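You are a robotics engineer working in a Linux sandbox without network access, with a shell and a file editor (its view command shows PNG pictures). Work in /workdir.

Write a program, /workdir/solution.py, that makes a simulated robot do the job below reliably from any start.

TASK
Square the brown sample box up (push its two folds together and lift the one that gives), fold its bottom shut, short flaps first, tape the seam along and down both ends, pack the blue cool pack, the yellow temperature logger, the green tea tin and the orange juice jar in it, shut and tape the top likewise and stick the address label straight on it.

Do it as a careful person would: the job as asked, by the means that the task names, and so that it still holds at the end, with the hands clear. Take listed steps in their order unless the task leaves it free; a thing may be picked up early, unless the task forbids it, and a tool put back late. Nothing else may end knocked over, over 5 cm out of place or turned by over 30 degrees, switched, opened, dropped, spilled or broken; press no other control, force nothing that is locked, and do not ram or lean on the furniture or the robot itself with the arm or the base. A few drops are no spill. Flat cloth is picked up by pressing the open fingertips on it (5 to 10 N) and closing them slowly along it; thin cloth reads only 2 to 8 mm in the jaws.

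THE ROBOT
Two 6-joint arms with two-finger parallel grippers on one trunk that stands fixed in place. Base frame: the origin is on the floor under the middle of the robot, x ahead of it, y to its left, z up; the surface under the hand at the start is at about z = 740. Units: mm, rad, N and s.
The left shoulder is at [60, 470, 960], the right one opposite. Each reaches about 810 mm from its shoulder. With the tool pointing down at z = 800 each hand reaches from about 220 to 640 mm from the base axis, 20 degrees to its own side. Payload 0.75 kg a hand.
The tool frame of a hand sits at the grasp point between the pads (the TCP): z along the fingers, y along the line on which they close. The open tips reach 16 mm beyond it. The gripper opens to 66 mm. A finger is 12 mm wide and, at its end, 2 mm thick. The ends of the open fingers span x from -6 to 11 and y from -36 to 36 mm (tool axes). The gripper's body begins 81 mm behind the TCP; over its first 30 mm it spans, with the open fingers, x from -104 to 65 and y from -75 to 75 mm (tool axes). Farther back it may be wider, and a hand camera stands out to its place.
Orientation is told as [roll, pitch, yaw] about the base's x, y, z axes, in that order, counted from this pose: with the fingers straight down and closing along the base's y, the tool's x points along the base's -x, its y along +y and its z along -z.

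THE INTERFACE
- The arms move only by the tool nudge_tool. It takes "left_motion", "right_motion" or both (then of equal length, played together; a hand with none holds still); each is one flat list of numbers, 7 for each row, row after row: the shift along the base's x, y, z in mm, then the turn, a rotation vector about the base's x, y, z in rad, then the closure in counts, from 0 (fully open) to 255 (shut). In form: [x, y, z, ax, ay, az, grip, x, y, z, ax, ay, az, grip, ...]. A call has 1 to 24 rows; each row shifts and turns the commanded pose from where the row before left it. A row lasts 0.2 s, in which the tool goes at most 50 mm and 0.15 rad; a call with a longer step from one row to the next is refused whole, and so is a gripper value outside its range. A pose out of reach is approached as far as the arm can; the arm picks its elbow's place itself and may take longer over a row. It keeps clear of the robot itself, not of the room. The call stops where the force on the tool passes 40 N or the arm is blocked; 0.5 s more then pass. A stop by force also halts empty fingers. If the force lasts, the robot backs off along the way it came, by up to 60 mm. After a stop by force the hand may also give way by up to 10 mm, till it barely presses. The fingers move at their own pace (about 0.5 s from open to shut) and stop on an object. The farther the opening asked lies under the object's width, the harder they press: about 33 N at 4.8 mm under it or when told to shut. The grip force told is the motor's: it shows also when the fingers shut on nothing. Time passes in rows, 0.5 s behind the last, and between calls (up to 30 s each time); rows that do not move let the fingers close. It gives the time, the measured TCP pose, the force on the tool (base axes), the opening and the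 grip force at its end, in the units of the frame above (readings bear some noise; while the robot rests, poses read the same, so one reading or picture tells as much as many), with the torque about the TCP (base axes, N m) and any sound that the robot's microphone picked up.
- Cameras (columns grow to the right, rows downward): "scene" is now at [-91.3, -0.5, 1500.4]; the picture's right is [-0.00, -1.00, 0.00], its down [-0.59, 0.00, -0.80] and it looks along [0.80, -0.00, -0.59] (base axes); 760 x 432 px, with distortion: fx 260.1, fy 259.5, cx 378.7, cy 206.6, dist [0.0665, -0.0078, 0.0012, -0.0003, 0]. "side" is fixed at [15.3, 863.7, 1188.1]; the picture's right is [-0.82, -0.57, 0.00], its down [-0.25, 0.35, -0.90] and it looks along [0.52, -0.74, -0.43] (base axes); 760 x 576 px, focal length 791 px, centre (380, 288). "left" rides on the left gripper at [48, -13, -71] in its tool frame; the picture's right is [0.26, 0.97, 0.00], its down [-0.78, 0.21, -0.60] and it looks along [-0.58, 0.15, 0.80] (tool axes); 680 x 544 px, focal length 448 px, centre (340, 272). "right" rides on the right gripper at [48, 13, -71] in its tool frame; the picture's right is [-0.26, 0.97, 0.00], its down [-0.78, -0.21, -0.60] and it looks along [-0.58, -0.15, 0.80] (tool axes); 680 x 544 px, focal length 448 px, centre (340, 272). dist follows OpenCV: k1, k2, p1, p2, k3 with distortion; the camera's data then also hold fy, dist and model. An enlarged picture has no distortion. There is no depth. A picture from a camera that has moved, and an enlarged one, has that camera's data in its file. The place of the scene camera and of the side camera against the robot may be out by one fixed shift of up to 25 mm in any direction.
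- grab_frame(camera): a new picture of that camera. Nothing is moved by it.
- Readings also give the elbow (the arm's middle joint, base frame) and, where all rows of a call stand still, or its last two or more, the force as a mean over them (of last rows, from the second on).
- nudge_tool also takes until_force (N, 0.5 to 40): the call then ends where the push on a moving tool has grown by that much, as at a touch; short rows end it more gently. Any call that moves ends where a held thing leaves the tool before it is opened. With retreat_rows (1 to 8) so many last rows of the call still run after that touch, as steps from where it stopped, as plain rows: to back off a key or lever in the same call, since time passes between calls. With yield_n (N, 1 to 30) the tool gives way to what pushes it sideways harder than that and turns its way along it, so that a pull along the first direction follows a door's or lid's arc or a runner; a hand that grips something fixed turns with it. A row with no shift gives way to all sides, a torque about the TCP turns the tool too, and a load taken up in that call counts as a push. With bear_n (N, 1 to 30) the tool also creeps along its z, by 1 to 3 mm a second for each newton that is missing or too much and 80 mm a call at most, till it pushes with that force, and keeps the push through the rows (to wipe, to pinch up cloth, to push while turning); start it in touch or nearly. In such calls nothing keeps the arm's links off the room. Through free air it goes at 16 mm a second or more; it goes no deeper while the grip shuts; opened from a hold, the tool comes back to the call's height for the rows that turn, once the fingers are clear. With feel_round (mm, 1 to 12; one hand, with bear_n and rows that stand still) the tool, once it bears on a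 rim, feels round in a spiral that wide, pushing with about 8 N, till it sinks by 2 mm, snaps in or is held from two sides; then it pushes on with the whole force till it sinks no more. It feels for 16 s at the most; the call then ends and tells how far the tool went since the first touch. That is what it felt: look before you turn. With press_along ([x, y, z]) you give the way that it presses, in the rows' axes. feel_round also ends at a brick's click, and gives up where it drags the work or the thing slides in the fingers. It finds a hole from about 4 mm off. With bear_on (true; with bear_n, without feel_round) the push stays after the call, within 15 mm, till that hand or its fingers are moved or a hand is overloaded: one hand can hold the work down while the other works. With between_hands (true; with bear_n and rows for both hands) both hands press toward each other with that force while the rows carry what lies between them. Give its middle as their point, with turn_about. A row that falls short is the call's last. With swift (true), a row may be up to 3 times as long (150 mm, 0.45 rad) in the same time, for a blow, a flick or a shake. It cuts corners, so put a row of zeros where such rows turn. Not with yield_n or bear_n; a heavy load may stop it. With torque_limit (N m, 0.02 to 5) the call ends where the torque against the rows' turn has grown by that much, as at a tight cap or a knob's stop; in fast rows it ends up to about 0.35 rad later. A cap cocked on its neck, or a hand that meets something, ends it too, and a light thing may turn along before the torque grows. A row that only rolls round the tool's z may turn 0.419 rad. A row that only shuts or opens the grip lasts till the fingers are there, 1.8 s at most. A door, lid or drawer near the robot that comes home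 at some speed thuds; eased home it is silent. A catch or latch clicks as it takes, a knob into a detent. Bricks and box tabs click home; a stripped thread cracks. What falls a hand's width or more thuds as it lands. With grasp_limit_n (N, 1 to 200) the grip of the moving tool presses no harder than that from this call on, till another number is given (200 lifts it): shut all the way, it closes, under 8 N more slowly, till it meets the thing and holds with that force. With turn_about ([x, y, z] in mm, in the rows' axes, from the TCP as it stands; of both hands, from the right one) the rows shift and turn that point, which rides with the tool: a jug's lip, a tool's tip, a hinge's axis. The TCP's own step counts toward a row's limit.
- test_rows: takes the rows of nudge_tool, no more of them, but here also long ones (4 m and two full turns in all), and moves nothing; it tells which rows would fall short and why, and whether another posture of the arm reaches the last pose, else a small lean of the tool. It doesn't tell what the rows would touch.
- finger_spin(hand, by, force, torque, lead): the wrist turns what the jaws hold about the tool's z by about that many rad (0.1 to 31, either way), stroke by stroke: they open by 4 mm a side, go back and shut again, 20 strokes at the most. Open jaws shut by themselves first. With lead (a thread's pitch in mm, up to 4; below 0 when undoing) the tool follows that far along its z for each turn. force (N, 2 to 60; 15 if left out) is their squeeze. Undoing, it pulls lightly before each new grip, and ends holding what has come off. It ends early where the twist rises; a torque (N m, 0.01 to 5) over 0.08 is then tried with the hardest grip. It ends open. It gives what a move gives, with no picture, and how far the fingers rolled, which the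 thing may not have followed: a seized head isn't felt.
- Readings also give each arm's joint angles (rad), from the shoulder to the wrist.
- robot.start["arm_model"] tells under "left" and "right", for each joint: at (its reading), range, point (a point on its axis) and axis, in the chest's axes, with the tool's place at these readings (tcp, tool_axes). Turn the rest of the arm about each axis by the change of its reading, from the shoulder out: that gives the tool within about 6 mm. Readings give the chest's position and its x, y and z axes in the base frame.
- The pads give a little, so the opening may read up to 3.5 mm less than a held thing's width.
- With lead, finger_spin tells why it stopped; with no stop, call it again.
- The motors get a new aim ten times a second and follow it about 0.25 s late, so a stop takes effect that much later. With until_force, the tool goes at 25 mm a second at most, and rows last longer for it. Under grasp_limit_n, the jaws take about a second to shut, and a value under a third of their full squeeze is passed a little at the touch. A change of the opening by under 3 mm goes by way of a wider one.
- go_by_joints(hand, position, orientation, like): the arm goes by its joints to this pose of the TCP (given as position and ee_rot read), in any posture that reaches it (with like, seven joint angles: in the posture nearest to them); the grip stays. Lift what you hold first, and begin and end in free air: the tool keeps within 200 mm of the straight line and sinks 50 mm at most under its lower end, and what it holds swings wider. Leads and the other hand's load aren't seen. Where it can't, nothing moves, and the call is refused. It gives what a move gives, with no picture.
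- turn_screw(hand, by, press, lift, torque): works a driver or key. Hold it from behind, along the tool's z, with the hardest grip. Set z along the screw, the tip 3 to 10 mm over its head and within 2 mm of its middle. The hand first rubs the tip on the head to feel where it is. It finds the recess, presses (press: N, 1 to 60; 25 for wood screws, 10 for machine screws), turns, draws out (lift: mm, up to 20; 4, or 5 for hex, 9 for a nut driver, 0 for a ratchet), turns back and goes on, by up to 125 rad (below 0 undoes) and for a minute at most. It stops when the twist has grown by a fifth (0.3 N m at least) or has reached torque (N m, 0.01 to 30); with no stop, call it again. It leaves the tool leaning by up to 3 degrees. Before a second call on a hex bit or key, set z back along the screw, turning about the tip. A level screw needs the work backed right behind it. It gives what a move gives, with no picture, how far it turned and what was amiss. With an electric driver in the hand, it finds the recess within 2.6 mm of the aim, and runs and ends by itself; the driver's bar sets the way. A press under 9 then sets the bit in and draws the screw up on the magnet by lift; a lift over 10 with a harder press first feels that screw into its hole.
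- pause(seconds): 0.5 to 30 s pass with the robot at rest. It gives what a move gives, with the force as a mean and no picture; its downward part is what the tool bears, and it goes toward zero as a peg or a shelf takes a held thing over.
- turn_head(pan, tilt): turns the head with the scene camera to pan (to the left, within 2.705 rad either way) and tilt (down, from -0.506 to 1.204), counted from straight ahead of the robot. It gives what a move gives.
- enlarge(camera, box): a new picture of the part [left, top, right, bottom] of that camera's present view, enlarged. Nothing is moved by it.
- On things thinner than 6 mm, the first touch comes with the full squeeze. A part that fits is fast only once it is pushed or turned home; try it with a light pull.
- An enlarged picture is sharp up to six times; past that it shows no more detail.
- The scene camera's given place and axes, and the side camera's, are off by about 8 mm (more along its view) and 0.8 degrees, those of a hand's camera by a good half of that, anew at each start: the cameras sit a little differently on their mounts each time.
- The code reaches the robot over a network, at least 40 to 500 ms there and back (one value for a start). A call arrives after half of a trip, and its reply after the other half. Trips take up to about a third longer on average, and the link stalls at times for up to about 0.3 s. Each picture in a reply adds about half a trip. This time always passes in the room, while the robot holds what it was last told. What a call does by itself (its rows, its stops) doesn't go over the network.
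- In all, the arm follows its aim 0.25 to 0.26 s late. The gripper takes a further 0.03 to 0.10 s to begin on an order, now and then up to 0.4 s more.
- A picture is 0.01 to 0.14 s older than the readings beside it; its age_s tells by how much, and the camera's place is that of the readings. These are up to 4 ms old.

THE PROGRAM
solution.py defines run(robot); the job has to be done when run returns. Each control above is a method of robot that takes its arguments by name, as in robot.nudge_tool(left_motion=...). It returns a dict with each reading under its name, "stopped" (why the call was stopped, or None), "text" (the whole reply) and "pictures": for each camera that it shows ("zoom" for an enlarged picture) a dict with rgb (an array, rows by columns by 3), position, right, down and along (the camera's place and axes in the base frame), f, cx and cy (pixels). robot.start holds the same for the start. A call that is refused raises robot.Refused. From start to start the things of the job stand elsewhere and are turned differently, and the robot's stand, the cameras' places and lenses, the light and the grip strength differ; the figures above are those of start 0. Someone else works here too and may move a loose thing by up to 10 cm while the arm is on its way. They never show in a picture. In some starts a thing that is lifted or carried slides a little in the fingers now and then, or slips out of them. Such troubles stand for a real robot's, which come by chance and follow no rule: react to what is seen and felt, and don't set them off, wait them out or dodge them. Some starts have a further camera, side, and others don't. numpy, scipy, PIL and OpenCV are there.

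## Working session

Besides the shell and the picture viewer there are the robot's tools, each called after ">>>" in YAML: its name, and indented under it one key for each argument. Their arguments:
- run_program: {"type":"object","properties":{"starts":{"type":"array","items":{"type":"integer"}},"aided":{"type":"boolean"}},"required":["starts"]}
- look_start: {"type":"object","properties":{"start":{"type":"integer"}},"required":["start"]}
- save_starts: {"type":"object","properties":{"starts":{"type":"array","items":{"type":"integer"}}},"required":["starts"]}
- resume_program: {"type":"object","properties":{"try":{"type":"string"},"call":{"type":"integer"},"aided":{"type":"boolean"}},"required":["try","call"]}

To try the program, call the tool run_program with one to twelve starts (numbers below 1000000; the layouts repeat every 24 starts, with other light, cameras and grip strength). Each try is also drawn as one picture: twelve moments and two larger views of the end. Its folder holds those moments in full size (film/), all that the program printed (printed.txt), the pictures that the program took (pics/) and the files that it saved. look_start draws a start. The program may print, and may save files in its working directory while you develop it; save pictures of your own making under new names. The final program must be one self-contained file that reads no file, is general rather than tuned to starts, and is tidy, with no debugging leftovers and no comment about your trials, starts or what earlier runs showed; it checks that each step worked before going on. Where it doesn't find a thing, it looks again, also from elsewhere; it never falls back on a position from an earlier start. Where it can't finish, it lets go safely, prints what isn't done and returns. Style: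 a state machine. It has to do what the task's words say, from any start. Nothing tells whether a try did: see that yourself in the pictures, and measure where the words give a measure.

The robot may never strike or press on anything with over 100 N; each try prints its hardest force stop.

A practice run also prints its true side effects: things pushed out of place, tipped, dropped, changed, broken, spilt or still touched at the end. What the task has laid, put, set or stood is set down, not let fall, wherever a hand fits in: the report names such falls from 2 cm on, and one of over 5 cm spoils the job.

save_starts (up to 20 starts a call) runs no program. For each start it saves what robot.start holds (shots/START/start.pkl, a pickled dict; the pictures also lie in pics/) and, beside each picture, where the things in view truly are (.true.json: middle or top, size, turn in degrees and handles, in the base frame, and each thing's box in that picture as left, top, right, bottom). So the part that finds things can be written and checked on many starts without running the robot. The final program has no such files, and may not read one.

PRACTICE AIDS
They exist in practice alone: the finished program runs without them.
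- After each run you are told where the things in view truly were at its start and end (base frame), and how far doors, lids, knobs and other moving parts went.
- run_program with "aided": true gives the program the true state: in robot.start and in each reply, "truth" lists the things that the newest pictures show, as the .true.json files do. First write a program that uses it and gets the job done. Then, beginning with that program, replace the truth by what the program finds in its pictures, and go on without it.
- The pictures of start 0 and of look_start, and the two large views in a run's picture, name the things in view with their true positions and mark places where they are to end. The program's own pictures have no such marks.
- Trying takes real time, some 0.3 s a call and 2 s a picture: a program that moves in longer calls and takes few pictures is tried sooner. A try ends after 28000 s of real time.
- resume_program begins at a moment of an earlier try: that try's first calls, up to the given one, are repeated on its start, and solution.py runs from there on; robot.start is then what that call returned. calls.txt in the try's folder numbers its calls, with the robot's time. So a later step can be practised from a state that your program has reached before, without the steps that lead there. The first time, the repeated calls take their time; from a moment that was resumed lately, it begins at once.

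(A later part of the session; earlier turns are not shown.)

```bash
cd /workdir && tail -c +29001 src/60_job.py
```

```text
ugh stops (along the seam, over it, the handle's slope), pushing along and up."""
        self.right.push = self.box.top[:3, ::2] @ push
        self.rig.move({self.right: [gun_at(self.box.top, *stop) @ self.held.grip for stop in stops]}, **options)
        self.held.check()
        if self.right.width > self.held.width + 5.5:
            raise Trouble("the tape gun is caught and pries my fingers open")

    def roll_on(self, stop, way, mark, **options):
        """Leads the roller to a stop and on along a way, till it has got to a mark in spite of what holds it back."""
        stop = np.array(stop, float)
        for _ in range(5):
            self.roll(stop, speed=40, **options)
            short = (mark - self.roller()) @ way
            if short < 0:
                return stop
            stop[:2] += vec(*way) * (short + 3)
        raise Trouble("the tape gun is caught")

    def flattest_slope(self):
        """How flat the handle can lie at the near wall, where the robot keeps the hand off its plate."""
        def height_of_hand(slope):
            q = self.right.joints_for(gun_at(self.box.top, OFF_END, -38, slope) @ self.held.grip, self.right.aim_joints)
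            return place(self.right.command_for(q, 0), -95 * Z)[2]

        return next((slope for slope in range(6, 30) if height_of_hand(slope) > 934), 30)

    def tape(self):
        box, rig, left, right = self.box, self.rig, self.left, self.right
        right.push_point = place(inverse(self.held.grip), ROLLER)
        self.roll((-160, -36, 148), free=True)
        rig.settle(right, within=2.5)
        self.held.width = right.width
        self.roll((-OFF_END, -36, 148), speed=40)
        rig.press({right: 7 * box.top[:3, 0]})
        height = self.roll_on((3 - OFF_END, 0, 158), (0, 1), -12, push=(7, 0))[1]
        self.roll((-OFF_END, max(height, 28), 140), (-OFF_END, 28, 105), speed=50)
        along = self.roll_on((-103, 28, 88), (1, 0), -111)[0]
        self.roll((along, 12, 85), push=(0, -5), speed=30)
        self.roll((-70, 12, 85), push=(1, -5), speed=50)
        self.roll((-15, 12, 80), push=(1, -5), speed=50)
        self.held.grip = shift(14 - self.roller()[1], 0, 0) @ self.held.grip    # the box's top tells where the roller is
        left.push = np.zeros(3)
        rig.move({left: [raised(left.goal, 40), shift(0, 80, 110) @ left.goal]}, speed=80)
        self.swing({left: [beside_seam(box.top, height) for height in (50, 0)]})
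        rig.move({left: beside_seam(box.top, 4)}, speed=50)
        rig.press({left: -12 * Z})
        self.roll_on((128, 12, 66), (1, 0), 113, push=(0, -5))
        slope = self.flattest_slope()
        self.roll((OFF_END + 5, 12, slope - 10), free=True)
        height = self.roll_on((OFF_END + 5, -6, slope - 10), (0, -1), -3, free=True)[1]
        self.roll((OFF_END - 1, height, slope - 10), speed=30)
        rig.press({right: -7 * box.top[:3, 0]})
        self.roll((OFF_END - 5, height - 30, slope), push=(-7, 0), speed=40)
        self.roll((OFF_END - 3, height - 30, 58), push=(-4, 0))
        self.roll((OFF_END + 25, -25, 58), (175, 60, 65), (150, 100, 75), speed=70)
        left.push = np.zeros(3)
        rig.move({left: shift(0, 40, 90) @ left.goal})
        return "return_gun"

    def return_gun(self):
        if self.held:
            self.put_back()
        self.hands_away()
        self.box.shape[1:3] = 80
        self.see(self.box)
        if self.tries() < 4:
            self.see(self.gun)
            self.gun.astray = self.gun.off(self.gun.way_home[0]) > OUT_OF_PLACE
        return "fetch_gun" if self.gun.astray and self.tries() < 3 else "check_tape"

    def fetch_gun(self):
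        self.lift_gun()
        return "return_gun"

    def taped_along(self):
        """Sees at which places the seam on top, and then the near end wall, are taped."""
        view = self.close_up(self.box.points())
        return (tape_contrast(view, self.box.top, range(-110, 111, 20)) > 0.15,
                tape_contrast(view, self.box.end_wall(0), (12, 31, 50)) > 0.15)

    def check_tape(self):
        """The tape is to run all along the seam and well down both ends."""
        box = self.box
        if self.taped_along()[0].mean() < 0.5:
            raise Trouble("the seam is not taped")
        box.shape[:], box.play[:] = 90, 0
        self.see(box)
        seam, near = self.taped_along()
        eyes = place(box.top, [(-270, 130, 100), (-230, 150, 100), (-260, 70, 120)])
        far = tape_contrast(self.look_from(self.right, eyes, place(box.end_wall(180), 25 * X)), box.end_wall(180), (12, 31, 50)) > 0.15
        self.hands_away()
        depth = 3 if self.tries() == 1 else 2
        if not all([*seam, *near[:depth], *far[:depth]]):
            raise Trouble("the tape has gaps")
        self.to_do.pop(0)
        return "turn_over" if box.stage == "bottom" else "take_label"

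    def turn_over(self):
        self.bring_box(0)
        self.carry(turning_over, self.station(0))
        return "check_turned"

    def check_turned(self):
        self.hands_away()
        self.see(self.box)
        if self.taped_along()[0].mean() > 0.7:
            return "turn_over"
        self.box.stage, self.box.shape, self.box.play = "top", vec(90, 0, 0, 0, 0), vec(4, 5, 5, 5, 5)
        self.see(self.box)
        return "spread_flaps"

    def spread_flaps(self):
        """Bends the long flaps outward to let the hand in."""
        box = self.box
        self.bring_box(0, 60)
        self.left.opening = self.right.opening = 0
        paths = self.approach(lambda sign: [raised(inside_long_flap(box.centre, sign, 10), 70)]
                              + [inside_long_flap(box.centre, sign, angle) for angle in range(10, -81, -10)])
        self.follow(paths, 1, 2, free=True)
        self.follow(paths, 2, speed=60)
        self.rig.move({arm: path[:2:-1] + path[:1] for arm, path in paths.items()}, speed=90)
        box.shape[1:3], box.play[1:3] = -30, 20
        self.hands_away()
        self.see(box)
        return "pack" if box.stage == "top" and self.packed < len(self.goods) else "fold_short_flaps"

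    def pack(self):
        box, left = self.box, self.left
        thing, (across, height, yaw, *how, width, weight) = self.goods[self.packed], PACKING[self.packed]

        def spot(over=0.0, spread=1.0):
            return box.centre @ shift(across * spread, 0, FLOOR + height + over) @ turn(Z, yaw)

        def sinks(over, spread):
            self.rig.move({left: spot(over, spread) @ grip}, speed=50)
            return left.now[2, 3] < left.goal[2, 3] + 8

        if left.ease([spot(over) @ item_grip(*how) for over in (130, -5)])[0] < 0.1:
            self.bring_box(0, 15)
            self.hands_away()
        self.pick(left, thing, [turn(Z, angle) for angle in range(0, 360, thing.period)], [item_grip(*how)], width, OPENING)
        self.lift(weight)
        grip = self.held.grip
        self.approach(lambda sign: [shift(0, 70, 0) @ spot(195 - height) @ grip, spot() @ grip], [left])
        above = spot(75, 0.85) @ grip
        self.rig.move({left: [shift(0, 15, 55) @ above, above]}, free=True)
        self.rig.settle(left)
        for spread in (1, 1.08, 1.16):
            self.rig.move({left: [raised(left.goal, max(spot(55)[2, 3] - (left.goal @ inverse(grip))[2, 3], 0)), spot(55, spread) @ grip]}, speed=50)
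            if sinks(28, spread) and sinks(10, spread):
                break
        else:
            raise Trouble("the %s does not go down into the box" % thing.name)
        self.set_down(spot(0, spread) @ grip)
        self.rig.move({left: [shift(0, 15, 100) @ left.goal, shift(0, 70, 180) @ left.goal]})
        return "check_packed"

    def check_packed(self):
        thing, centre = self.goods[self.packed], self.box.centre
        view = self.look_from(self.left, place(centre, [(0, y, 300) for y in (30, 70)]), place(centre, FLOOR * Z))
        seen = view.plan(centre, 80, 110, 1, colour_mask(view, thing.colours[-1])).sum()
        if seen < 300:
            self.mislay(thing)
            raise Trouble("the %s is not in the box" % thing.name)
        self.loose = [other for other in self.loose if other is not thing]
        self.packed += 1
        self.to_do.pop(0)
        return "pack" if self.packed < len(self.goods) else "fold_short_flaps"

    def label_spot(self, height=0.0):
        """Where the label is aimed: it lands a little short and turned."""
        return self.box.centre @ LABEL_PLACE @ shift(2, 6, height) @ turn(Z, 2)

    def on_label(self, x, y, height):
        return tips(self.label_spot(), (x, y, height), (0, -cos(50), -sin(50)), X)

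    def take_label(self):
        label = self.label
        self.pick(self.right, label, [np.eye(4)], [label_grip(bearing) for bearing in (45, 60, 75, 90)], 4, 44,
                  then=[self.label_spot(over - LABEL_HEIGHT) for over in (110, 0)])
        self.rig.move({self.right: [label.frame @ shift(-back, 0, up) @ self.held.grip for back, up in ((15, 15), (30, 130))]}, speed=50)
        return "lay_label"

    def lay_label(self):
        """Lowers the label on the box, pins it with the left hand and draws the right fingers out."""
        rig, left, right = self.rig, self.left, self.right
        grip = shift(0, 0, -LABEL_HEIGHT) @ self.held.grip
        left.opening = 50
        self.approach(lambda sign: [self.on_label(20, 60, 120), self.on_label(20, 5, 0)] if sign > 0
                      else [self.label_spot(over) @ grip for over in (110, 0)])
        if self.glance(self.label):
            raise Slip("the label has stayed on its feeder")
        rig.move({right: self.label_spot(90) @ grip}, free=True)
        rig.settle(right)
        self.unload()
        rig.move({right: self.label_spot(4) @ grip}, speed=40)
        rig.move({left: [self.on_label(20, 5, 30), self.on_label(20, 5, 4)]}, speed=70)
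        rig.press({left: -10 * Z})
        rig.jaws({right: 10}, 5)
        rig.move({right: pose(-55 * unit(right.goal[:3, 2] * (1, 1, 0))) @ right.goal}, speed=30)
        rig.move({right: raised(right.goal, 90)})
        self.swing({right: rest_pose(right)})
        for x, y in ((-20, -22), (-20, 22), (20, 22), (20, -22)):
            left.push = np.zeros(3)
            rig.move({left: [raised(left.goal, 25), self.on_label(x, y, 25), self.on_label(x, y, 4)]}, speed=70)
            rig.press({left: -7 * Z})
        left.push = np.zeros(3)
        rig.move({left: raised(left.goal, 80)})
        return "check_label"

    def check_label(self):
        if self.held:
            return "lay_label"
        self.hands_away()
        self.see(self.box)
        guess = self.box.centre @ LABEL_PLACE @ shift(0, 0, -LABEL_HEIGHT)
        agreement, frame, _ = self.label.fit([self.close_up(self.box.points(), 0)], guess, reaches=(30, 16, 8, 4))
        if agreement < 0.5:
            self.mislay(self.label)
            raise Trouble("the label is not on the box")
        if abs(heading((inverse(guess) @ frame)[:, 0])) < 8:
            self.to_do.pop(0)
        return "finish"

    def finish(self):
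        if self.held:
            self.attempt(self.lay_down)
            self.let_go()
        if self.gun.astray:
            self.to_do.append("put the tape gun back in its place")
        print("Not done: " + ", ".join(self.to_do) if self.to_do else "The parcel is done.")
        return "done"

    def ease_off(self, arm):
        """Takes a hand off what it touches and up."""
        away = -2 * arm.push
        if self.held and self.held.arm is arm and self.held.thing is self.gun:
            away = 15 * unit((arm.goal - self.box.frame)[:3, 3] * (1, 1, 0))
        if not (self.held and self.held.arm is arm):
            arm.opening = min(arm.width + 10, OPENING)
        back, arm.push = pose(away) @ arm.goal, np.zeros(3)
        self.rig.move({arm: [back, arm.within_reach(raised(back, np.clip(1040 - back[2, 3], 70, 170)))]}, speed=70)

    def let_go(self):
        """Eases the hands off, puts back what is held, save the sticky label, and takes the hands out of the way."""
        for arm in self.arms[::-1]:
            self.attempt(self.ease_off, arm)
        if self.held and self.held.thing is not self.label:
            self.attempt(self.put_back)
        if not self.held:
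            self.attempt(self.hands_away)

    def attempt(self, action, *arguments):
        """Gives what the action gives, or None if it runs into trouble."""
        try:
            return action(*arguments)
        except (Trouble, ValueError, LookupError, cv2.error) as trouble:
            print("Trouble in %s: %s" % (action.__name__, trouble))
            if isinstance(trouble, Slip) and self.held:
                self.mislay(self.held.thing)
                self.unload()
            return None

    def tries(self):
        """How often the present state has been entered for the present step of the job."""
        return self.visits[self.state, len(self.to_do)]

    def advance(self):
        """Runs the present state and goes on to the next."""
        self.visits[self.state, len(self.to_do)] += 1
        if self.tries() > 7:
            self.state = "finish"
        following = self.attempt(getattr(self, self.state))
        if following is None:
            self.let_go()
        self.state = following or FALLBACK.get(self.state, self.state)

def run(robot):
    job = Job(robot)
    while job.state != "done":
        job.advance()
```

```bash
cd /workdir && cat src/55_paths.py dev/job.py
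```

```text
# ---------------------------------------------------------------- where the hands go

SLIDE = 135.0                   # how far the box is slid to the right while it is squared
TAPING_YAW = 50.0
OFF_END = END + 12              # where the middle of the gun's roller is while it rolls on an end wall
GUN_GRIP = aim((5, 0, 31), -Z, -Y)


def tips(frame, at, along, closing, point=TIP):
    """The tool pose that puts a point of the fingertips at a place given in `frame`."""
    return frame @ aim(at, along, closing) @ pose(-point)


def raised(T, height):
    return shift(0, 0, height) @ T


def on_flat_box(frame, sign, height=0.0):
    return tips(frame, (-20, sign * 150 - WIDTH / 2, 11 + height), (sin(15), 0, -cos(15)), Y)


def on_fold(frame, sign, angle, back=0.0):
    """A hand on the lying box when its corners have opened to `angle`.

    The left fingertips stand on the table and lean so that their corners meet the middle of the fold. The right
    hand has one finger behind its fold and the other just over the box.
    """
    frame = frame @ shift(0, sign * back, 0)
    if sign < 0:
        return on_right_wall(frame, angle, np.interp(angle, (2, 90, 132), (170, 161, 155)), np.interp(angle, (108, 132), (80, 66)))
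    steep = min(65, 130 - angle)
    at = (0, LENGTH / 2 + 1, 10 * cos(steep) + np.interp(angle, (30, 45), (0, 4)))
    return tips(frame, at, (0, -cos(steep), -sin(steep)), X, vec(-1.3, 0, 16))


def on_right_wall(frame, angle, out=155.0, steep=66.0):
    off = np.interp(angle, (2, 90), (8, 4))
    at = (0, -LENGTH / 2 - out * cos(angle) - off * sin(angle), 3.7 + out * sin(angle) - off * cos(angle))
    return tips(frame, at, (0, cos(steep), -sin(steep)), Y, vec(4, -33, 16))


def on_end(sign, height, roll, lean):
    """Fingertips on an end wall, in the box's axes. At no roll they stand side by side and a lean points them down."""
    return tips(shift(0, sign * END, height) @ turn(Y, roll), (0, 0, 0), (0, -sign * cos(lean), -sin(lean)), sign * X)


def standing_up(box, sign, station):
    """This and the next two give a list of the box's poses on its way, each with a hand's hold on it."""
    lifted, upright = raised(box.centre, 90), raised(station, HALF_TUBE - 1)
    poses = [box.centre, lifted, *between(lifted, raised(upright, 40), 3), upright]
    return [(B, on_end(sign, 0, 90, lean)) for B, lean in zip(poses, (28, 28, 20, 12, 4, 4))]


def shifting(box, sign, station):
    lift = 15 if box.stage == "bottom" else 0
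    first, last = box.centre, station @ box.middle(box.shape)
    poses = [first, raised(first, lift), *between(raised(first, lift), raised(last, lift), 3), raised(last, -1)]
    return [(B, on_end(1, 25, 220, -65) if sign > 0 else on_end(-1, 22, -54, 54)) for B in poses]


def turning_over(box, sign, station):
    poses = [box.centre] + [raised(station, 178) @ turn(Y, angle) for angle in range(0, -181, -30)]
    poses.append(raised(poses[-1], TOP - 179))
    return [(B, on_end(sign, -15, 180, lean)) for B, lean in zip(poses, (-35, -35, -15, 0, 0, 0, 15, 35, 35))]


def flap_point(hinge, angle, length, off):
    """How far out and up a point beside a flap's outer face lies when the flap is folded in by `angle`."""
    return hinge[0] - length * sin(angle) + off * cos(angle), hinge[1] + length * cos(angle) + off * sin(angle)


def on_short_flap(centre, sign, angle):
    out, up = flap_point(SHORT_HINGE, angle, 70, 3)
    steep = np.interp(angle, (0, 90, 150), (50, 70, 90))
    return tips(centre, (0, sign * (out - 2), up), (0, -sign * cos(steep), -sin(steep)), -sign * X, vec(-1.3, 0, 16))


def on_long_flap(centre, sign, angle):
    out, up = flap_point(LONG_HINGE, angle, np.interp(angle, (40, 90), (68, 62)), 6)
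    return tips(centre @ shift(sign * out, 0, up) @ turn(Z, 25), (0, 0, 0), (-sign * cos(52), 0, -sin(52)), sign * Y)


def inside_long_flap(centre, sign, angle):
    out, up = flap_point(LONG_HINGE, angle, 62, -6)
    return tips(centre, (sign * out, sign * 10, up), (sign * np.interp(-angle, (0, 60), (0, 0.3)), -sign * 0.5, -0.87), sign * X)


def astride_seam(top, height):
    return tips(top, (40, 0, height), (-cos(55), 0, -sin(55)), Y)


def beside_seam(top, height):
    return tips(top, (-10, -68, height), (0, cos(45), -sin(45)), -X)


def gun_at(top, along, height, slope):
    """The gun's frame with its roller over the seam and its handle rising by `slope` from the way it goes.

    Where the handle lies flat the gun is canted, which lifts the hand off the robot's plate.
    """
    nose, cant = vec(-cos(slope), 0, -sin(slope)), turn(X, np.interp(slope, (30, 60), (14, 0)), (0, 0, -22))
    return top @ cant @ pose((along, 0, height), np.column_stack([nose, np.cross(Y, nose), Y])) @ pose(-ROLLER)


def on_edge(T):
    """The way up with the gun. Hanging flat it would swivel in the fingers, so it is rolled on edge on its nose."""
    level = pose(T[:3, 3]) @ turn(Z, heading(T[:, 0]))
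    grip = turn(X, np.degrees(np.arcsin(T[2, 1]))) @ inverse(level) @ T
    return [level @ shift(0, aside, height) @ turn(Z, yaw) @ turn(X, roll) @ turn(Z, -dip) @ grip
            for roll, dip, yaw, aside, height in ((30, 0, 0, 0, 13), (58, 18, -3, 15, 66), (73, 18, -22, 15, 150))]


def straight_up(T):
    return [raised(T, 110)]


def item_grip(height, lean):
    return aim((0, 0, height), (-sin(lean), 0, -cos(lean)), -Y)


def label_grip(bearing):
    """A pinch on the label's overhanging corner."""
    return tips(np.eye(4), (-42, -21, LABEL_HEIGHT), (cos(35) * cos(bearing), cos(35) * sin(bearing), -sin(35)), Z)
_tc,_so,_tr,_att=tape_contrast,Box.stands_out,Arm.trail,Job.attempt; TROUBLES=[]
def tape_contrast(v,f,p):
    if DRY: return np.ones(len(p))*(STATE['state']!='check_turned')
    r=_tc(v,f,p); note('  M',STATE['rig'].n,'tape' if v.joints is not None else 'strip',(r*10).round().astype(int)); return r
def _x(s,*a): r=0 if DRY else _so(s,*a); note('  M',STATE['rig'].n,'short flap %.2f'%r); return r
def _y(s): r=_tr(s)*(not DRY); note('  M',STATE['rig'].n,'trail',r); return r
def _z(s,f,*a):
    def g(*a):
        try: return f(*a)
        except Exception as e:
            TROUBLES.append(e); note('  T',s.rig.n,f.__name__,e); print(s.rig.n,end=' ')
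            if not isinstance(e,Trouble): print([(x.name,x.lineno) for x in traceback.extract_tb(e.__traceback__)[1:]])
            if isinstance(e,Trouble): e.args=(str(e).split(';')[0].replace(' (the readings are from after the stop)',''),)
            raise
    g.__name__=f.__name__; return _att(s,g,*a)
Box.stands_out,Arm.trail,Job.attempt=_x,_y,_z
MAXT=9; STOP=None; FITS=[]
def name_of(t): return next((n for n in TRUTH if n.endswith(t.name)),None)
def flaps(): return ' '.join(f"{''.join(w[0] for w in n.split())}={t['now']:.0f}" for n,t in sorted(TRUTH.items()) if 'now' in t and (abs(t['now'])>.5))
def vs_truth(job,t,frame):
    if 'gauge' not in STATE or not TRUTH: return ''
    g=STATE['gauge']
    if t is job.box:
        I=inverse(t.centre)@g
        return ' '.join(f"{n[0]}{n[1]}{place(I,TRUTH[n]['centre'])}" for n in('brown sample box','back wall','left wall','right wall') if n in TRUTH)+' '+flaps()
    n=name_of(t)
    if not n: return 'no truth'
    x=TRUTH[n]; c=place(inverse(frame)@g,x['centre'])
    if t is job.gun: return f"true off {c-(ROLL+(-36.8,-10,-1))} {place(inverse(frame)@g,x['handles'][0])-ROLL-(-130.6,-26.6,-1)} tilt {x['tilt']}"
    return f"true off {c} yaw {wrap(x['yaw']+heading(g[:,0])-heading(frame[:,0]),90):.1f} tilt {x['tilt']}"
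_fit=Thing.fit
def _f(s,views,guess,*a,**k):
    if DRY: return (0. if s.name=='address label' and STATE['state']=='lay_label' else 1.),guess,s.shape
    r=_fit(s,views,guess,*a,**k)
    if STATE['state']=='check_label' and s.name!='box': print('label q %.1f'%r[0],six(inverse(guess)@r[1])[[0,1,5]])
    if not k or 'dice' in k and r[0]>s.last: s.last=r[0]; FITS.append(dict(n=STATE['rig'].n,state=STATE['state'],name=s.name,views=[getattr(v,'tag',None) for v in views],shaded=[np.packbits(v.shaded) for v in views],guess=guess,args=a,shape=s.shape.copy(),play=s.play.copy(),stage=getattr(s,"stage",None),r=copy.deepcopy(r),gauge=STATE.get('gauge')))
    return r
Thing.fit=_f; Thing.last=0
_keep=keep
def keep(view,tag): _keep(view,tag); view.tag=tag
_see,_held,_roll,_cal=Bench.glance,Bench.see_held,Job.roll,calibrate
def _s(s,t,arm=None,**k):
    d=_see(s,t,arm,**k); note(' ',s.rig.n,'see',t.name,'q %.2f %s'%(t.last,'' if d else 'LOST'),t.frame[:2,3],'%.1f'%heading(t.frame[:,0]),t.shape if len(t.shape) else '',vs_truth(s,t,t.frame)); return d
def _h(s,*a):
    g=s.held.grip; r=_held(s,*a); h=s.held; note(' ',s.rig.n,'held',h.thing.name,'q %.2f'%r,six(g@inverse(h.grip)),'w',h.arm.width,vs_truth(s,h.thing,h.arm.now@inverse(h.grip))); return r
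def _r(s,*a,**k): _roll(s,*a,**k); note('   ',s.rig.n,'roll',np.array(a[-1]),k.get('push',''),'->',place(inverse(s.box.top)@s.right.now@inverse(s.held.grip),ROLLER),'w',s.right.width,'q4 %.2f'%s.right.joints[4])
_press=Rig.press
def _pr(s,f):
    _press(s,f); note('   ',s.n,'press',*[f"{a.side[0]} {np.linalg.norm(a.push):.0f}N off {place(a.now,a.push_point)-place(a.goal,a.push_point)} F {a.force}" for a in f])
Bench.glance,Bench.see_held,Job.roll,Rig.press=_s,_h,_r,_pr
_reach=Arm.reach
def _re(s,poses,near):
    try: return _reach(s,poses,near)
    except Trouble:
        t=s.track(poses,near); m=np.minimum(t-JOINT_LOW,JOINT_HIGH-t)+SHORTFALL; i,j=np.unravel_index(m.argmin(),m.shape); b=STATE['box'].frame
        print('  q%d=%.2f at %d/%d'%(j,t[i,j],i,len(t)),'/'.join(f.name for f in traceback.extract_stack()[-6:-1]),b is not None and np.r_[b[:2,3],heading(b[:,0])].round()); raise
Arm.reach=_re
def six(T): return np.r_[T[:3,3],np.degrees(rotvec_of(T[:3,:3]))]
def make_job(rig):
    job=Job(rig.robot if rig.robot.start['time_s']==0 else type('R',(),dict(start=pickle.load(open('/workdir/shots/3/start.pkl','rb')))))
    Thing.way_home=None; Thing.astray=False
    if 'loose' in STATE: STATE.setdefault('packed',sum(t not in STATE['loose'] for t in STATE['goods']))
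    for k,v in job.__dict__.items(): STATE.setdefault(k,v)
    STATE.update(rig=rig,left=rig.left,right=rig.right,arms=rig.arms); job.__dict__=STATE; return job
def dry_world(job):
    def spot(s,view):
        n=name_of(s)
        if s is job.box: return .9+.1*(s.stage=='bottom'),s.frame,s.shape
        if n is None: return 1.,job.box.frame@shift(0,-420,0),s.shape
        x=TRUTH[n]; F=on_table(*x['centre'][:2],x['yaw']+90*(s is job.label)); return 1.,F@shift(-44,-15.6,0) if s is job.gun else F,s.shape
    c=Bench.carry; dice=np.random.default_rng()
    def carry(s,*a): c(s,*a); s.box.frame=s.box.frame@twist(dice.uniform(-1,1,6)*(9,9,0,0,0,3.5))@turn(Z,-1.2*s.packed*(a[1][1,0]>.5))
    Bench.carry=carry; Box.spot=Thing.spot=spot; j=Rig.jaws; p=Bench.pick
    def pick(s,arm,t,seats,grips,width,*a,**k): s.rig.robot.floor={arm.side:width}; return p(s,arm,t,seats,grips,width,*a,**k)
    Bench.pick=pick; View.plan_=View.plan; View.plan=lambda s,f,*a: np.ones((40,40)) if a[:2]==(80,110) else s.plan_(f,*a)
def start_hook(job): pass
def main(rig,S,tag):
    job=make_job(rig); T0=dict(TRUTH)
    if DRY: dry_world(job)
    start_hook(job)
    try:
        while job.state not in('done',STOP):
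            note('==',job.state,job.box.stage,'call',rig.n,'t',round(rig.t),'cpu %.0f'%time.process_time()); old=job.state
            job.advance()
            if len(TROUBLES)>MAXT*(not DRY): print('EXC too many troubles'); break
            if old=='survey' and 'left wall' in T0: STATE['gauge']=job.box.frame@shift(0,35,0)@inverse(on_table(*T0['left wall']['centre'][:2],T0['inside']['yaw']+90)); note('gauge',six(STATE['gauge']))
            rig.call('pause',seconds=0.5); _snap(rig)
    finally: print('ended in',job.state,job.box.stage,'call',rig.n); pickle.dump(FITS,open('fits.pkl','wb'))
```

```bash
cd /workdir && cat src/20_arm.py
```

```text
# ---------------------------------------------------------------- the arms

SHOULDER = vec(60, -470, 960)
UPPER_ARM, UPPER_ARM_BEND, FOREARM, HAND = 305.85, 0.196, 300.0, 199.8
JOINT_LOW = vec(-3.0, -1.75, 0.42, -3.0, -1.75, -3.0)
JOINT_HIGH = vec(3.0, 1.19, 3.0, 3.0, 2.12, 3.0)
DEAD_BAND = np.radians([0.17, 1.12, 0.4, 0.18, 0.25, 0.25])
DROOP = np.radians([0.3, 0.22, 0.16, 0.4, 0.4, 2.0])            # rad per N m of the arm's own weight
SOFTNESS = np.radians([0.36, 0.5, 0.19, 0.7, 0.32, 4.2])        # rad per N m of a load
SWEEP = vec(500, 500, 400, 200, 220, 100)                       # mm that the hand goes for one rad
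SHORTFALL = vec(0.01, 0.015, 0.1, 0.06, 0.04, 0.2)              # by so much a joint may fall short at its end
WRIST_BEND = 0.22                                               # rows do not lead a straighter wrist well
OPENING = 66.0
TIP = vec(4, 0, 16)                                             # middle of the fingertips, tool axes
HAND_BALLS = np.array([(x, s * y, z, radius) for s in (1, -1) for x, y, z, radius in (
    (4, 30, 6, 10), (8, 40, -20, 18), (10, 45, -52, 24), (0, 50, -100, 30), (52, 6, -78, 15), (-82, 6, -102, 27),
    (0, 8, -135, 38), (0, 8, -195, 40))], float)
CLUTTER = Block(on_table(0, 0, 0), (2000, 2000, 78))             # all that lies about on the table
BASE_PLATE = Block(shift(0, 0, 740), (190, 2000, 100))
SURROUNDINGS = [CLUTTER, BASE_PLATE, Block(shift(-130, 0, 1200), (90, 90, 600))]


def about_z(a):
    return np.array([[np.cos(a), -np.sin(a), 0], [np.sin(a), np.cos(a), 0], [0, 0, 1]])


def about_y(a):
    return np.array([[np.cos(a), 0, np.sin(a)], [0, 1, 0], [-np.sin(a), 0, np.cos(a)]])


def room(track):
    """How far (rad) the joints stay from their ends along a track; below zero it is out of reach."""
    return min((track - JOINT_LOW).min(), (JOINT_HIGH - track).min())


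def wrist_turn(a, b):
    """If the wrist straightens between two postures: those just before and after, alike in all other joints."""
    if a[4] * b[4] >= 0:
        return ()
    straight = a + (b - a) * a[4] / (a[4] - b[4])
    return [straight + np.copysign(WRIST_BEND, q[4]) * np.eye(6)[4] for q in (a, b)]


def gap(balls, others):
    return (cdist(balls[:, :3], others[:, :3]) - balls[:, 3:] - others[:, 3]).min()


class Arm:
    """One arm: its kinematics, how its readings are off, and how its soft joints trail a command."""

    def __init__(self, side, start):
        self.side = side
        self.sign = 1 if side == "left" else -1
        self.mirror = np.diag([1.0, -self.sign, 1.0, 1.0])
        self.shoulder = place(self.mirror, SHOULDER)
        self.offsets = np.zeros(6)
        self.stand = np.eye(4)
        self.load, self.load_balls = (0.0, np.zeros(3)), np.zeros((0, 4))
        self.push, self.pushing, self.push_point = np.zeros(3), np.zeros(3), TIP
        self.read(start)
        self.told_mount = inverse(self.told) @ camera_pose(start["pictures"][side])
        self.mount = self.told_mount
        self.opening = min(self.width, OPENING)
        self.aim_joints = self.joints
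        self.lead = np.zeros(6)
        self.bias = np.zeros(6)
        self.command = self.command_for(self.joints, self.lead)

    def read(self, reply):
        side = self.side
        axes = Rotation.from_euler("xyz", reply[side + "_ee_rot"]).as_matrix()
        self.told = pose(reply[side + "_position"], axes) @ DOWN
        self.joints = np.delete(np.array(reply[side + "_joint angles"], float), 2)
        self.width = reply[side + "_grip_width"]
        self.force = np.array(reply[side + "_contact_force"], float)

    def set_errors(self, errors):
        """Joint offsets (6), the shoulder's shift and tilt (5), the camera's seat (6)."""
        self.offsets = np.radians(errors[:6])
        self.stand = pose(self.shoulder) @ twist(np.r_[errors[6:11], 0]) @ pose(-self.shoulder)
        self.mount = self.told_mount @ twist(errors[11:17])

    @staticmethod
    def links(q):
        """Elbow, wrist, joint axes and tool axes of a right arm."""
        waist = about_z(q[0])
        fore = waist @ about_y(q[1] + q[2])
        rolled = fore @ about_z(q[3])
        tool = rolled @ about_y(q[4]) @ about_z(q[5])
        elbow = SHOULDER + UPPER_ARM * (waist @ about_y(q[1] + UPPER_ARM_BEND))[:, 2]
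        axes = np.array([Z, waist[:, 1], waist[:, 1], fore[:, 2], rolled[:, 1], tool[:, 2]])
        return elbow, elbow + FOREARM * fore[:, 2], axes, tool

    def ideal_pose(self, q):
        _, wrist, _, tool = self.links(q)
        return self.mirror @ pose(wrist + HAND * tool[:, 2], tool) @ self.mirror

    def ideal_joints(self, T, near=None):
        """Of the wrist's two postures this takes the one nearest to `near`, else the one bent forward."""
        T = self.mirror @ T @ self.mirror
        wrist = T[:3, 3] - HAND * T[:3, 2] - SHOULDER
        bend = np.arccos(np.clip((wrist @ wrist - UPPER_ARM ** 2 - FOREARM ** 2) / (2 * UPPER_ARM * FOREARM), -1, 1))
        waist = np.arctan2(wrist[1], wrist[0])
        lean = (np.arctan2(np.hypot(*wrist[:2]), wrist[2])
                - np.arctan2(FOREARM * np.sin(bend), UPPER_ARM + FOREARM * np.cos(bend)))
        W = (about_z(waist) @ about_y(lean + bend)).T @ T[:3, :3]
        postures = [vec(waist, lean - UPPER_ARM_BEND, bend + UPPER_ARM_BEND, np.arctan2(s * W[1, 2], s * W[0, 2]),
                        s * np.arccos(np.clip(W[2, 2], -1, 1)), np.arctan2(s * W[2, 1], -s * W[2, 0])) for s in (1, -1)]
        return postures[near is not None and int(np.cos(postures[0][3] - near[3]) < 0)]

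    def pose_at(self, q):
        return self.stand @ self.ideal_pose(q + self.offsets)

    def joints_for(self, T, near=None):
        return self.ideal_joints(inverse(self.stand) @ T, near) - self.offsets

    def track(self, poses, near):
        """The joints along a path that sets out from the posture `near`."""
        return np.unwrap(list(itertools.accumulate(poses, lambda q, T: self.joints_for(T, q), initial=near)), axis=0)[1:]

    def reach(self, poses, near):
        """The same within the joints' ranges."""
        track = self.track(poses, near)
        reached = np.clip(track, JOINT_LOW - 0.02, JOINT_HIGH + 0.02)
        if (np.abs(track - reached) > SHORTFALL).any():
            raise Trouble("the %s arm does not reach" % self.side)
        return reached

    def postures(self, T):
        q = self.joints_for(T)
        return q, self.joints_for(T, q + np.pi)

    def ease(self, path):
        """How well the arm can follow a path (below zero: not at all), and the posture to begin it in."""
        poses, rated = finely(path), []
        for q in self.postures(path[0]):
            track = self.track(poses, q)
            score = min(room(track), np.abs(track[:, 4]).min() / 1.5, 0.3)
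            rated.append((score * (1 - 0.04 * np.abs(q - self.aim_joints).sum()) if score > 0 else score, q))
        return max(rated, key=lambda pair: pair[0])

    def within_reach(self, T):
        """The same pose, drawn toward the shoulder if it lies too far out."""
        out = place(T, -HAND * Z) - self.shoulder
        return pose(-unit(out) * max(np.linalg.norm(out) - 580, 0)) @ T

    def balls(self, q):
        """Balls (x, y, z, radius) that cover the hand, its load and the forearm."""
        elbow, wrist, _, _ = self.links(q)
        hand = np.vstack([HAND_BALLS, self.load_balls])
        return np.column_stack([np.vstack([place(self.pose_at(q), hand[:, :3]), place(self.mirror, np.linspace(wrist, elbow, 6))]),
                                np.r_[hand[:, 3], [32] * 6]])

    def fingers(self):
        """The corners of each finger, in the tool's axes."""
        sections = (((-1.5, 9), (0, 2), 16), ((-12, 32), (0, 22), -45))
        return [[(x, s * (self.width / 2 + y), z) for xs, ys, z in sections for x in xs for y in ys] for s in (1, -1)]

    def corrected(self, told, joints):
        return self.pose_at(joints) @ inverse(self.ideal_pose(joints)) @ told

    @property
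    def now(self):
        return self.corrected(self.told, self.joints)

    @property
    def goal(self):
        return self.pose_at(self.aim_joints)

    def trail(self):
        """How far the fingertips are from where they were sent."""
        return place(self.now, TIP) - place(self.goal, TIP)

    def sag(self, q):
        """How far the joints give under the arm's weight, its load and what it pushes with."""
        elbow, wrist, axes, tool = self.links(q)
        pivots = np.array([SHOULDER, SHOULDER, elbow, wrist, wrist, wrist])
        hand = pose(wrist + HAND * tool[:, 2], tool) @ self.mirror

        def torque(force, at, joints=6):
            return (np.cross(at - pivots, force) * axes).sum(1) * (np.arange(6) < joints) / 1000

        own = (torque(-7.8 * Z, 0.35 * SHOULDER + 0.65 * elbow, 2) + torque(-6.9 * Z, (elbow + wrist) / 2, 3)
               + torque(-6.4 * Z, wrist + tool @ vec(-12, 0, 70)))
        weight, centre = self.load
        return DROOP * own + SOFTNESS * (torque(-weight * Z, place(hand, centre))
                                         + torque(-place(self.mirror, self.pushing), place(hand, self.push_point)))

    def command_for(self, q, lead):
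        """The command that brings the joints to q in spite of their friction and their load."""
        T = self.ideal_pose(q)
        T = stepped(T, step(self.ideal_pose(q + self.sag(q) - lead), T))
        return pose(T[:3, 3] + self.bias[:3], T[:3, :3] @ spin(self.bias[3:]))

    def learn_bias(self, gain):
        """Takes up what the arm, at rest in free air, is off its aim."""
        miss = step(self.told, self.ideal_pose(self.aim_joints))
        self.bias += gain * np.r_[miss[:3], self.told[:3, :3].T @ miss[3:]]
        self.lead_by(gain * (self.aim_joints - self.ideal_joints(self.told, self.aim_joints)))

    def lead_by(self, change):
        """Joints that are to move are sent ahead by what their friction holds back."""
        self.lead = np.clip(self.lead + 6 * change, -DEAD_BAND, DEAD_BAND)

    def row_to(self, q):
        self.lead_by(q - self.aim_joints)
        self.aim_joints = q
        self.pushing = self.pushing + (self.push - self.pushing) / max(1.0, np.linalg.norm(self.push - self.pushing) / 4)
        row = step(self.command, self.command_for(q, self.lead))
        row /= max(1.0, np.linalg.norm(row[:3]) / 49.5, np.linalg.norm(row[3:]) / 0.149)
        self.command = stepped(self.command, row)
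        return [*map(float, row), float(np.clip(255 * (1 - self.opening / OPENING), 0, 255))]

    def restart(self):
        """After a stop the command lies where the arm stands."""
        self.aim_joints, self.lead = self.joints, np.zeros(6)
        self.push = self.pushing = np.zeros(3)
        self.command = self.command_for(self.joints, self.lead)


class Rig:
    """The robot: moves the arms along true poses and takes pictures with true camera poses."""

    def __init__(self, robot):
        self.robot = robot
        self.left, self.right = Arm("left", robot.start), Arm("right", robot.start)
        self.arms = (self.left, self.right)
        self.head = robot.start["pictures"]["scene"]
        self.head_error = np.eye(4)
        self.obstacles = []
        self.gains = {}

    def call(self, name, **arguments):
        try:
            reply = getattr(self.robot, name)(**arguments)
        except self.robot.Refused as refusal:
            raise Trouble("the robot refused: %s" % refusal) from None
        if "left_position" in reply:
            for arm in self.arms:
                arm.read(reply)
        return reply

    def play(self, tracks, free, **options):
        """Plays a list of joint angles for each arm, one to a row."""
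        count = max(map(len, tracks.values()))
        size = -(-count // -(-count // 24))
        for first in range(0, count, size):
            rows = {arm.side + "_motion": [number for i in range(first, min(first + size, count))
                                           for number in arm.row_to(track[min(i, len(track) - 1)])]
                    for arm, track in tracks.items()}
            reply = self.call("nudge_tool", **rows, **options)
            if reply["stopped"] or "out of reach" in reply["text"]:
                for arm in self.arms if reply["stopped"] else tracks:
                    arm.restart()
                reason = reply["stopped"] or "a pose was out of reach"
                raise Slip(reason) if "left the tool" in reason else Trouble(reason)
            if free:
                for arm in tracks:
                    arm.learn_bias(0.6)
        for arm in tracks:
            arm.aim_joints = arm.joints_for(arm.goal, arm.joints)

    def move(self, paths, speed=120.0, rate=35.0, free=False, rest=1, **options):
        """Moves in straight lines through poses; `paths` maps each arm to a pose or a list of poses.

        With `free` nothing is touched on the way, so that what an arm is off can be corrected.
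        """
        paths = {arm: [arm.goal] + (path if isinstance(path, list) else [path]) for arm, path in paths.items()}
        legs = max(map(len, paths.values())) - 1
        paths = {arm: path + path[-1:] * (legs + 1 - len(path)) for arm, path in paths.items()}
        steps = {arm: [step(a, b) for a, b in zip(path, path[1:])] for arm, path in paths.items()}
        seconds = [max(max(np.linalg.norm(s[i][:3]) / speed, np.degrees(np.linalg.norm(s[i][3:])) / rate, 1e-3)
                       for s in steps.values()) for i in range(legs)]
        seconds = [np.ceil(s / 0.2) * 0.2 if s > 0.15 else s for s in seconds]
        ends = np.r_[0, np.cumsum(seconds)]
        marks = np.interp(np.linspace(0, ends[-1], int(np.ceil(ends[-1] / 0.2 - 1e-6)) + 1)[1:], ends, range(legs + 1))
        tracks = {}
        for arm, path in paths.items():
            poses = [stepped(path[i], steps[arm][i] * (mark - i))
                     for mark, i in zip(marks, np.minimum(marks.astype(int), legs - 1))]
            tracks[arm] = arm.reach(poses + poses[-1:] * rest, arm.aim_joints)
        self.play(tracks, free, **options)

    def route(self, arm, goal, others):
        """Postures, one to a row, that lead to the posture `goal` clear of the scene and of the balls `others`."""
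        def clearance(q):
            balls = arm.balls(q)
            return min(gap(balls, others), *((block.distance(balls[:, :3]) - balls[:, 3]).min()
                                             for block in SURROUNDINGS + self.obstacles))

        def fine(corners):
            corners = corners[:1] + [q for a, b in zip(corners, corners[1:]) for q in (*wrist_turn(a, b), b)]
            return np.vstack([np.linspace(a, b, 2 + int(np.abs((b - a) * SWEEP).max() / 20)) for a, b in zip(corners, corners[1:])])

        def worst(postures):
            gone = np.r_[0, np.cumsum(np.abs(np.diff(postures, axis=0) * SWEEP).max(1))]
            wanted = np.minimum(20, np.minimum(ends[0] + 0.1 * gone, ends[1] + 0.1 * (gone[-1] - gone)) - 4)
            return min(clearance(q) - least for q, least in zip(postures, wanted))

        start, dice = arm.aim_joints, np.random.default_rng(0)
        ends = clearance(start), clearance(goal)
        detours = [[]]
        for size in np.linspace(0.15, 1, 30):
            away = np.r_[dice.uniform((-0.7, -0.9, -0.5), (0.2, -0.2, 0.5)), dice.uniform(-0.4, 0.4, 3) * (1, 0, 1)] * size
            detours += [[(start + goal) / 2 + away], [start + away, goal + away]]
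        for vias in detours:
            postures = fine([start, *(np.clip(q, JOINT_LOW, JOINT_HIGH) for q in vias), goal])
            if worst(postures) >= 0:
                poses = [arm.ideal_pose(q) for q in postures]
                rows = np.cumsum([0] + [max(np.linalg.norm(s[:3]) / 42, np.linalg.norm(s[3:]) / 0.135, np.abs(d).max() / 0.2, 1e-3)
                                        for s, d in zip(map(step, poses, poses[1:]), np.diff(postures, axis=0))])
                marks = np.linspace(0, rows[-1], int(np.ceil(rows[-1])) + 1)[1:]
                return [*np.column_stack([np.interp(marks, rows, joint) for joint in postures.T]), goal]
        raise Trouble("the %s arm finds no free way" % arm.side)

    def swing(self, goals):
        """Goes by the joints through free air. A goal is a pose, or a path: the arm gets ready to follow it."""
        tracks = {}
        for arm, goal in goals.items():
            path, q = (goal, arm.ease(goal)[1]) if isinstance(goal, list) else ([goal], arm.joints_for(goal))
            q = arm.reach(finely(path), q)[0]
            other = self.left if arm is self.right else self.right
            track = self.route(arm, q, other.balls(tracks[other][-1] if tracks else other.aim_joints))
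            flips = q[4] * arm.aim_joints[4] < 0
            if tracks and (flips or gap(np.vstack([*map(arm.balls, track)]), np.vstack([*map(other.balls, tracks[other])])) < 30):
                self.play(tracks, True)
                tracks = {}
            tracks[arm] = self.straighten_through(arm, track) if flips else track
        self.play(tracks, True)

    def straighten_through(self, arm, track):
        """Follows a track past the place where the wrist is straight, which rows cannot pass; gives the rest."""
        before, after = max(map(wrist_turn, [arm.aim_joints] + track, track), key=len)
        self.play({arm: [q for q in track if q[4] / before[4] > 1] + [before]}, False)
        arm.aim_joints, arm.lead, arm.bias = after, np.zeros(6), np.zeros(6)
        arm.command = arm.command_for(arm.aim_joints, arm.lead)
        reply = self.call("go_by_joints", hand=arm.side, position=arm.command[:3, 3].tolist(),
                          orientation=Rotation.from_matrix((arm.command @ DOWN)[:3, :3]).as_euler("xyz").tolist(),
                          like=np.insert(arm.aim_joints, 2, 0.0).tolist())
        if reply["stopped"] or np.abs(arm.joints - arm.aim_joints).max() > 0.8:
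            arm.restart()
            raise Trouble("the %s wrist did not turn over" % arm.side)
        return [q for q in track[:-1] if q[4] / after[4] > 1] + track[-1:]

    def settle(self, *arms, within=1.5):
        """Corrects arms that stand in free air till they are at their goals."""
        for _ in range(4):
            misses = {arm: step(arm.now, arm.goal) for arm in arms}
            off = [arm for arm, miss in misses.items()
                   if np.linalg.norm(miss[:3]) > within or np.linalg.norm(miss[3:]) > within / 150]
            if not off:
                return
            self.play({arm: [arm.aim_joints] * 2 for arm in off}, True)

    def jaws(self, openings, rows=4, **options):
        for arm, opening in openings.items():
            arm.opening = opening
        self.play({arm: [arm.aim_joints] * rows for arm in openings}, False, **options)

    def press(self, forces):
        """Makes arms push with these forces (N) where they stand, till told otherwise."""
        for arm, force in forces.items():
            arm.push = np.asarray(force, float)
        rows = 2 + int(max(np.linalg.norm(arm.push - arm.pushing) for arm in forces) / 4)
        self.play({arm: [arm.aim_joints] * rows for arm in forces}, False)

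    def develop(self, camera, picture):
        if camera not in self.gains:
            self.gains[camera] = white_balance(picture["rgb"])
        return View(picture, self.gains[camera])

    def hand_view(self, arm):
        view = self.develop(arm.side, self.call("grab_frame", camera=arm.side)["pictures"][arm.side])
        view.joints, view.told = arm.joints, view.pose @ inverse(arm.told_mount)
        view.pose = arm.corrected(view.told, view.joints) @ arm.mount
        view.hidden = finger_mask(arm, view, 10) > 0
        return view

    def face_table(self):
        self.call("turn_head", pan=0.0, tilt=0.9)
        self.head = self.call("grab_frame", camera="scene")["pictures"]["scene"]

    def head_view(self, points):
        """An enlarged picture from the head that shows all these points."""
        whole = View(self.head)
        pixels = whole.project(points)
        size = vec(*whole.rgb.shape[1::-1])
        half = size / 2 * min(1.0, (np.ptp(pixels, axis=0) / size).max() * 1.06)
        middle = np.clip((pixels.min(0) + pixels.max(0)) / 2, half, size - half)
        box = [int(round(v)) for v in (*(middle - half), *(middle + half))]
        view = self.develop("scene", self.call("enlarge", camera="scene", box=box)["pictures"]["zoom"])
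        view.told = view.pose
        view.pose = self.head_error @ view.told
        view.hidden = robot_mask(self.arms, view) > 0
        return view
```

```bash
cd /workdir && cat ed.py | head -30; cat dev/tail.py | head -90; cat dev/x1.py
```

```text
def sub(f,*pairs):
    f=[g for g in __import__('glob').glob('/workdir/src/*.py') if g.split('/')[-1].startswith(str(f))][0] if isinstance(f,int) else '/workdir/'+f
    s=open(f).read()
    for a,b in zip(pairs[::2],pairs[1::2]):
        assert s.count(a)==1,(s.count(a),a)
        s=s.replace(a,b)
    open(f,'w').write(s)
def redef(f,name,text):
    """replace def/class `name` (top level or method) by text"""
    import re,glob
    f=[g for g in glob.glob('/workdir/src/*.py') if g.split('/')[-1].startswith(str(f))][0]; s=open(f).read()
    m=list(re.finditer(r'^( *)(def|class) %s\b.*\n(?:(?:\1 +.*)?\n)*'%name,s,re.M)); assert len(m)==1,(name,len(m)); m=m[0]
    body=m.group(0); tail=body[len(body.rstrip('\n')):]
    open(f,'w').write(s[:m.start()]+(text.strip('\n')+tail if text else '')+s[m.end():])
# ---- development only
import pickle, os, time, traceback
np.set_printoptions(precision=1, suppress=True, linewidth=200)
LOG=[]; TRUTH={}; DRY=False
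NOTE=open('notes.txt','w',buffering=1)
def note(*a): print(*a,file=NOTE)
_call=Rig.call
def _logged(self,name,**k):
    try: r=_call(self,name,**k)
    except Trouble as e: note('  !',self.n,'refused',name,str(k)[:420] if name!='nudge_tool' else '',e); raise
    self.n=getattr(self,'n',0)+1; self.t=r.get('time_s',getattr(self,'t',0))
    if r['pictures']: TRUTH.clear()
    TRUTH.update({t['name'].replace('brown sample box ',''):t for t in r.get('truth',[])})
    LOG.append((self.n,name,k,{a:b for a,b in r.items() if a!='pictures'},{c:{a:b for a,b in p.items() if a!='rgb'} for c,p in r['pictures'].items()}))
    extra=[l for l in r['text'].split('\n') if not l.startswith(('left_','right_','time','chest','head','right joints','left joints','taken','stops so far')) and 'cx and cy' not in l]
    if extra: note('  !',self.n,str(extra[-1:] if r['stopped'] else extra)[:260])
    return r
Rig.call=_logged
def keep(view,tag):
    os.makedirs('views',exist_ok=True); d=dict(view.__dict__); cv2.imwrite(f'views/{tag}.png',d.pop('rgb')[...,::-1]); d.pop('masks'); d.pop('shaded'); d['hid']=np.packbits(d.pop('hidden')); d['truth']=dict(TRUTH); d['state']=STATE.get('state'); pickle.dump(d,open(f'views/{tag}.pkl','wb'))
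_hv,_hd=Rig.hand_view,Rig.head_view
def _armstate(s): return {a.side:dict(now=a.now,joints=a.joints,width=a.width,mount=a.mount) for a in s.arms}
def _a(s,arm,*a,**k): v=_hv(s,arm,*a,**k); v.arms=_armstate(s); keep(v,f'{s.n:04d}_{arm.side}'); return v
def _b(s,*a,**k): v=_hd(s,*a,**k); v.arms=_armstate(s); keep(v,f'{s.n:04d}_head'); return v
Rig.hand_view,Rig.head_view=_a,_b
def side(rig,at,r=230,tag='side'):
    w=View(rig.sidepic); px=w.project([np.add(at,d) for d in np.r_[np.eye(3),-np.eye(3)]*r]); c=px.mean(0); h=np.ptp(px,axis=0).max()/2*vec(1.15,.87); h=np.minimum(h,(380,288)); c=np.clip(c,h,vec(760,576)-h)
    v=View(rig.call('enlarge',camera='side',box=[int(x) for x in (*(c-h),*(c+h))])['pictures']['zoom']); keep(v,f'{rig.n:04d}_{tag}'); return v
def look(rig,at,r=230): return rig.head_view([np.add(at,d) for d in np.r_[np.eye(3),-np.eye(3)]*r])
def tr(tag=''):
    s=' '.join(f"{''.join(w[0] for w in n.split())}={t['now']:.0f}" for n,t in sorted(TRUTH.items()) if 'now' in t)
    for n in ('brown sample box','red tape gun'):
        if n in TRUTH: t=TRUTH[n]; s+=f" | {n[-3:]} {[int(x) for x in t['centre']]} yaw {t['yaw']:.0f} tilt {t['tilt']}"
    print('  truth',tag,s)
def show(rig,arm,tag=''):
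    e=step(arm.goal,arm.now); print(rig.n,tag,arm.side[0],arm.now[:3,3],'err',e[:3],np.degrees(e[3:]),'F',arm.force,'w',arm.width)
import copy, glob
SNAPS=[]; STATE={}
_play=Rig.play
def _snap(rig):
    SNAPS.append(dict(n=rig.n,key=(rig.t,rig.left.told[0,3],rig.right.told[0,3]),rig={k:copy.copy(v) if k=='obstacles' else [] if k=='heard' else v for k,v in rig.__dict__.items() if k not in('robot','left','right','arms')},
        arms=copy.deepcopy([a.__dict__ for a in rig.arms]),state=copy.deepcopy({k:v for k,v in STATE.items() if k not in('rig','left','right','arms')},{id(a):a.side for a in rig.arms})))
def _p(rig,*a,**k):
    try: return _play(rig,*a,**k)
    finally: _snap(rig)
Rig.play=_p
def mark(rig,tag,/,**state):
    STATE.update(state); STATE['tag']=tag; rig.call('pause',seconds=0.5); _snap(rig); print('MARK',tag,'call',rig.n,'t',rig.t)
class _P(pickle.Pickler):
    def persistent_id(s,o): return o.__name__ if isinstance(o,type) and globals().get(o.__name__) is o and o.__module__==__name__ else None
class _U(pickle.Unpickler):
    def persistent_load(s,n): return globals()[n]
def snaps(f): return _U(open(f,'rb')).load()
def apply_snap(rig,d):
    rig.__dict__.update(d['rig'])
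    for a,x in zip(rig.arms,d['arms']): a.__dict__.update(x)
    STATE.update(d['state'])
    if STATE.get('held'): STATE['held'].arm=getattr(rig,STATE['held'].arm)
def restore(robot):
    s=robot.start
    if s['time_s']==0:
        rig=Rig(robot); rig.n=0; rig.t=0; rig.sidepic=s['pictures'].get('side'); TRUTH.update({t['name'].replace('brown sample box ',''):t for t in s.get('truth',[])}); return rig
    rig=Rig(type('R',(),dict(start=pickle.load(open('/workdir/shots/3/start.pkl','rb'))))); rig.robot=robot
    off=lambda k:np.abs(np.array(k,float)-[s['time_s'],s['left_position'][0],s['right_position'][0]])@[10,1,1]
    for f in glob.glob('/workdir/cache/*_*_*.pkl'):
        if off(os.path.basename(f)[:-4].split('_'))<4: d=pickle.load(open(f,'rb')); d['state']['tag']=d['tag']; apply_snap(rig,d); return rig
    for f in sorted(glob.glob('/workdir/runs/*/snaps.pkl'),reverse=True):
        d=min(snaps(f) or [dict(key=(0,0,0))],key=lambda d:off(d['key']))
        if off(d['key'])<4: apply_snap(rig,d); return rig
    raise RuntimeError('no snapshot')
def run(robot):
    rig=restore(robot); t=time.time()
    try: main(rig,STATE,STATE.get('tag'))
    except Exception as e: print('EXC',repr(e)[:110],[(f.name,f.lineno) for f in traceback.extract_tb(e.__traceback__)[1:]])
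    finally:
        pickle.dump(LOG,open('log.pkl','wb')); _P(open('snaps.pkl','wb')).dump(SNAPS); print('real %.0f cpu %.0f'%(time.time()-t,time.process_time()))
STOP='stick_label'
def start_hook(job): job.troubles.clear()
```

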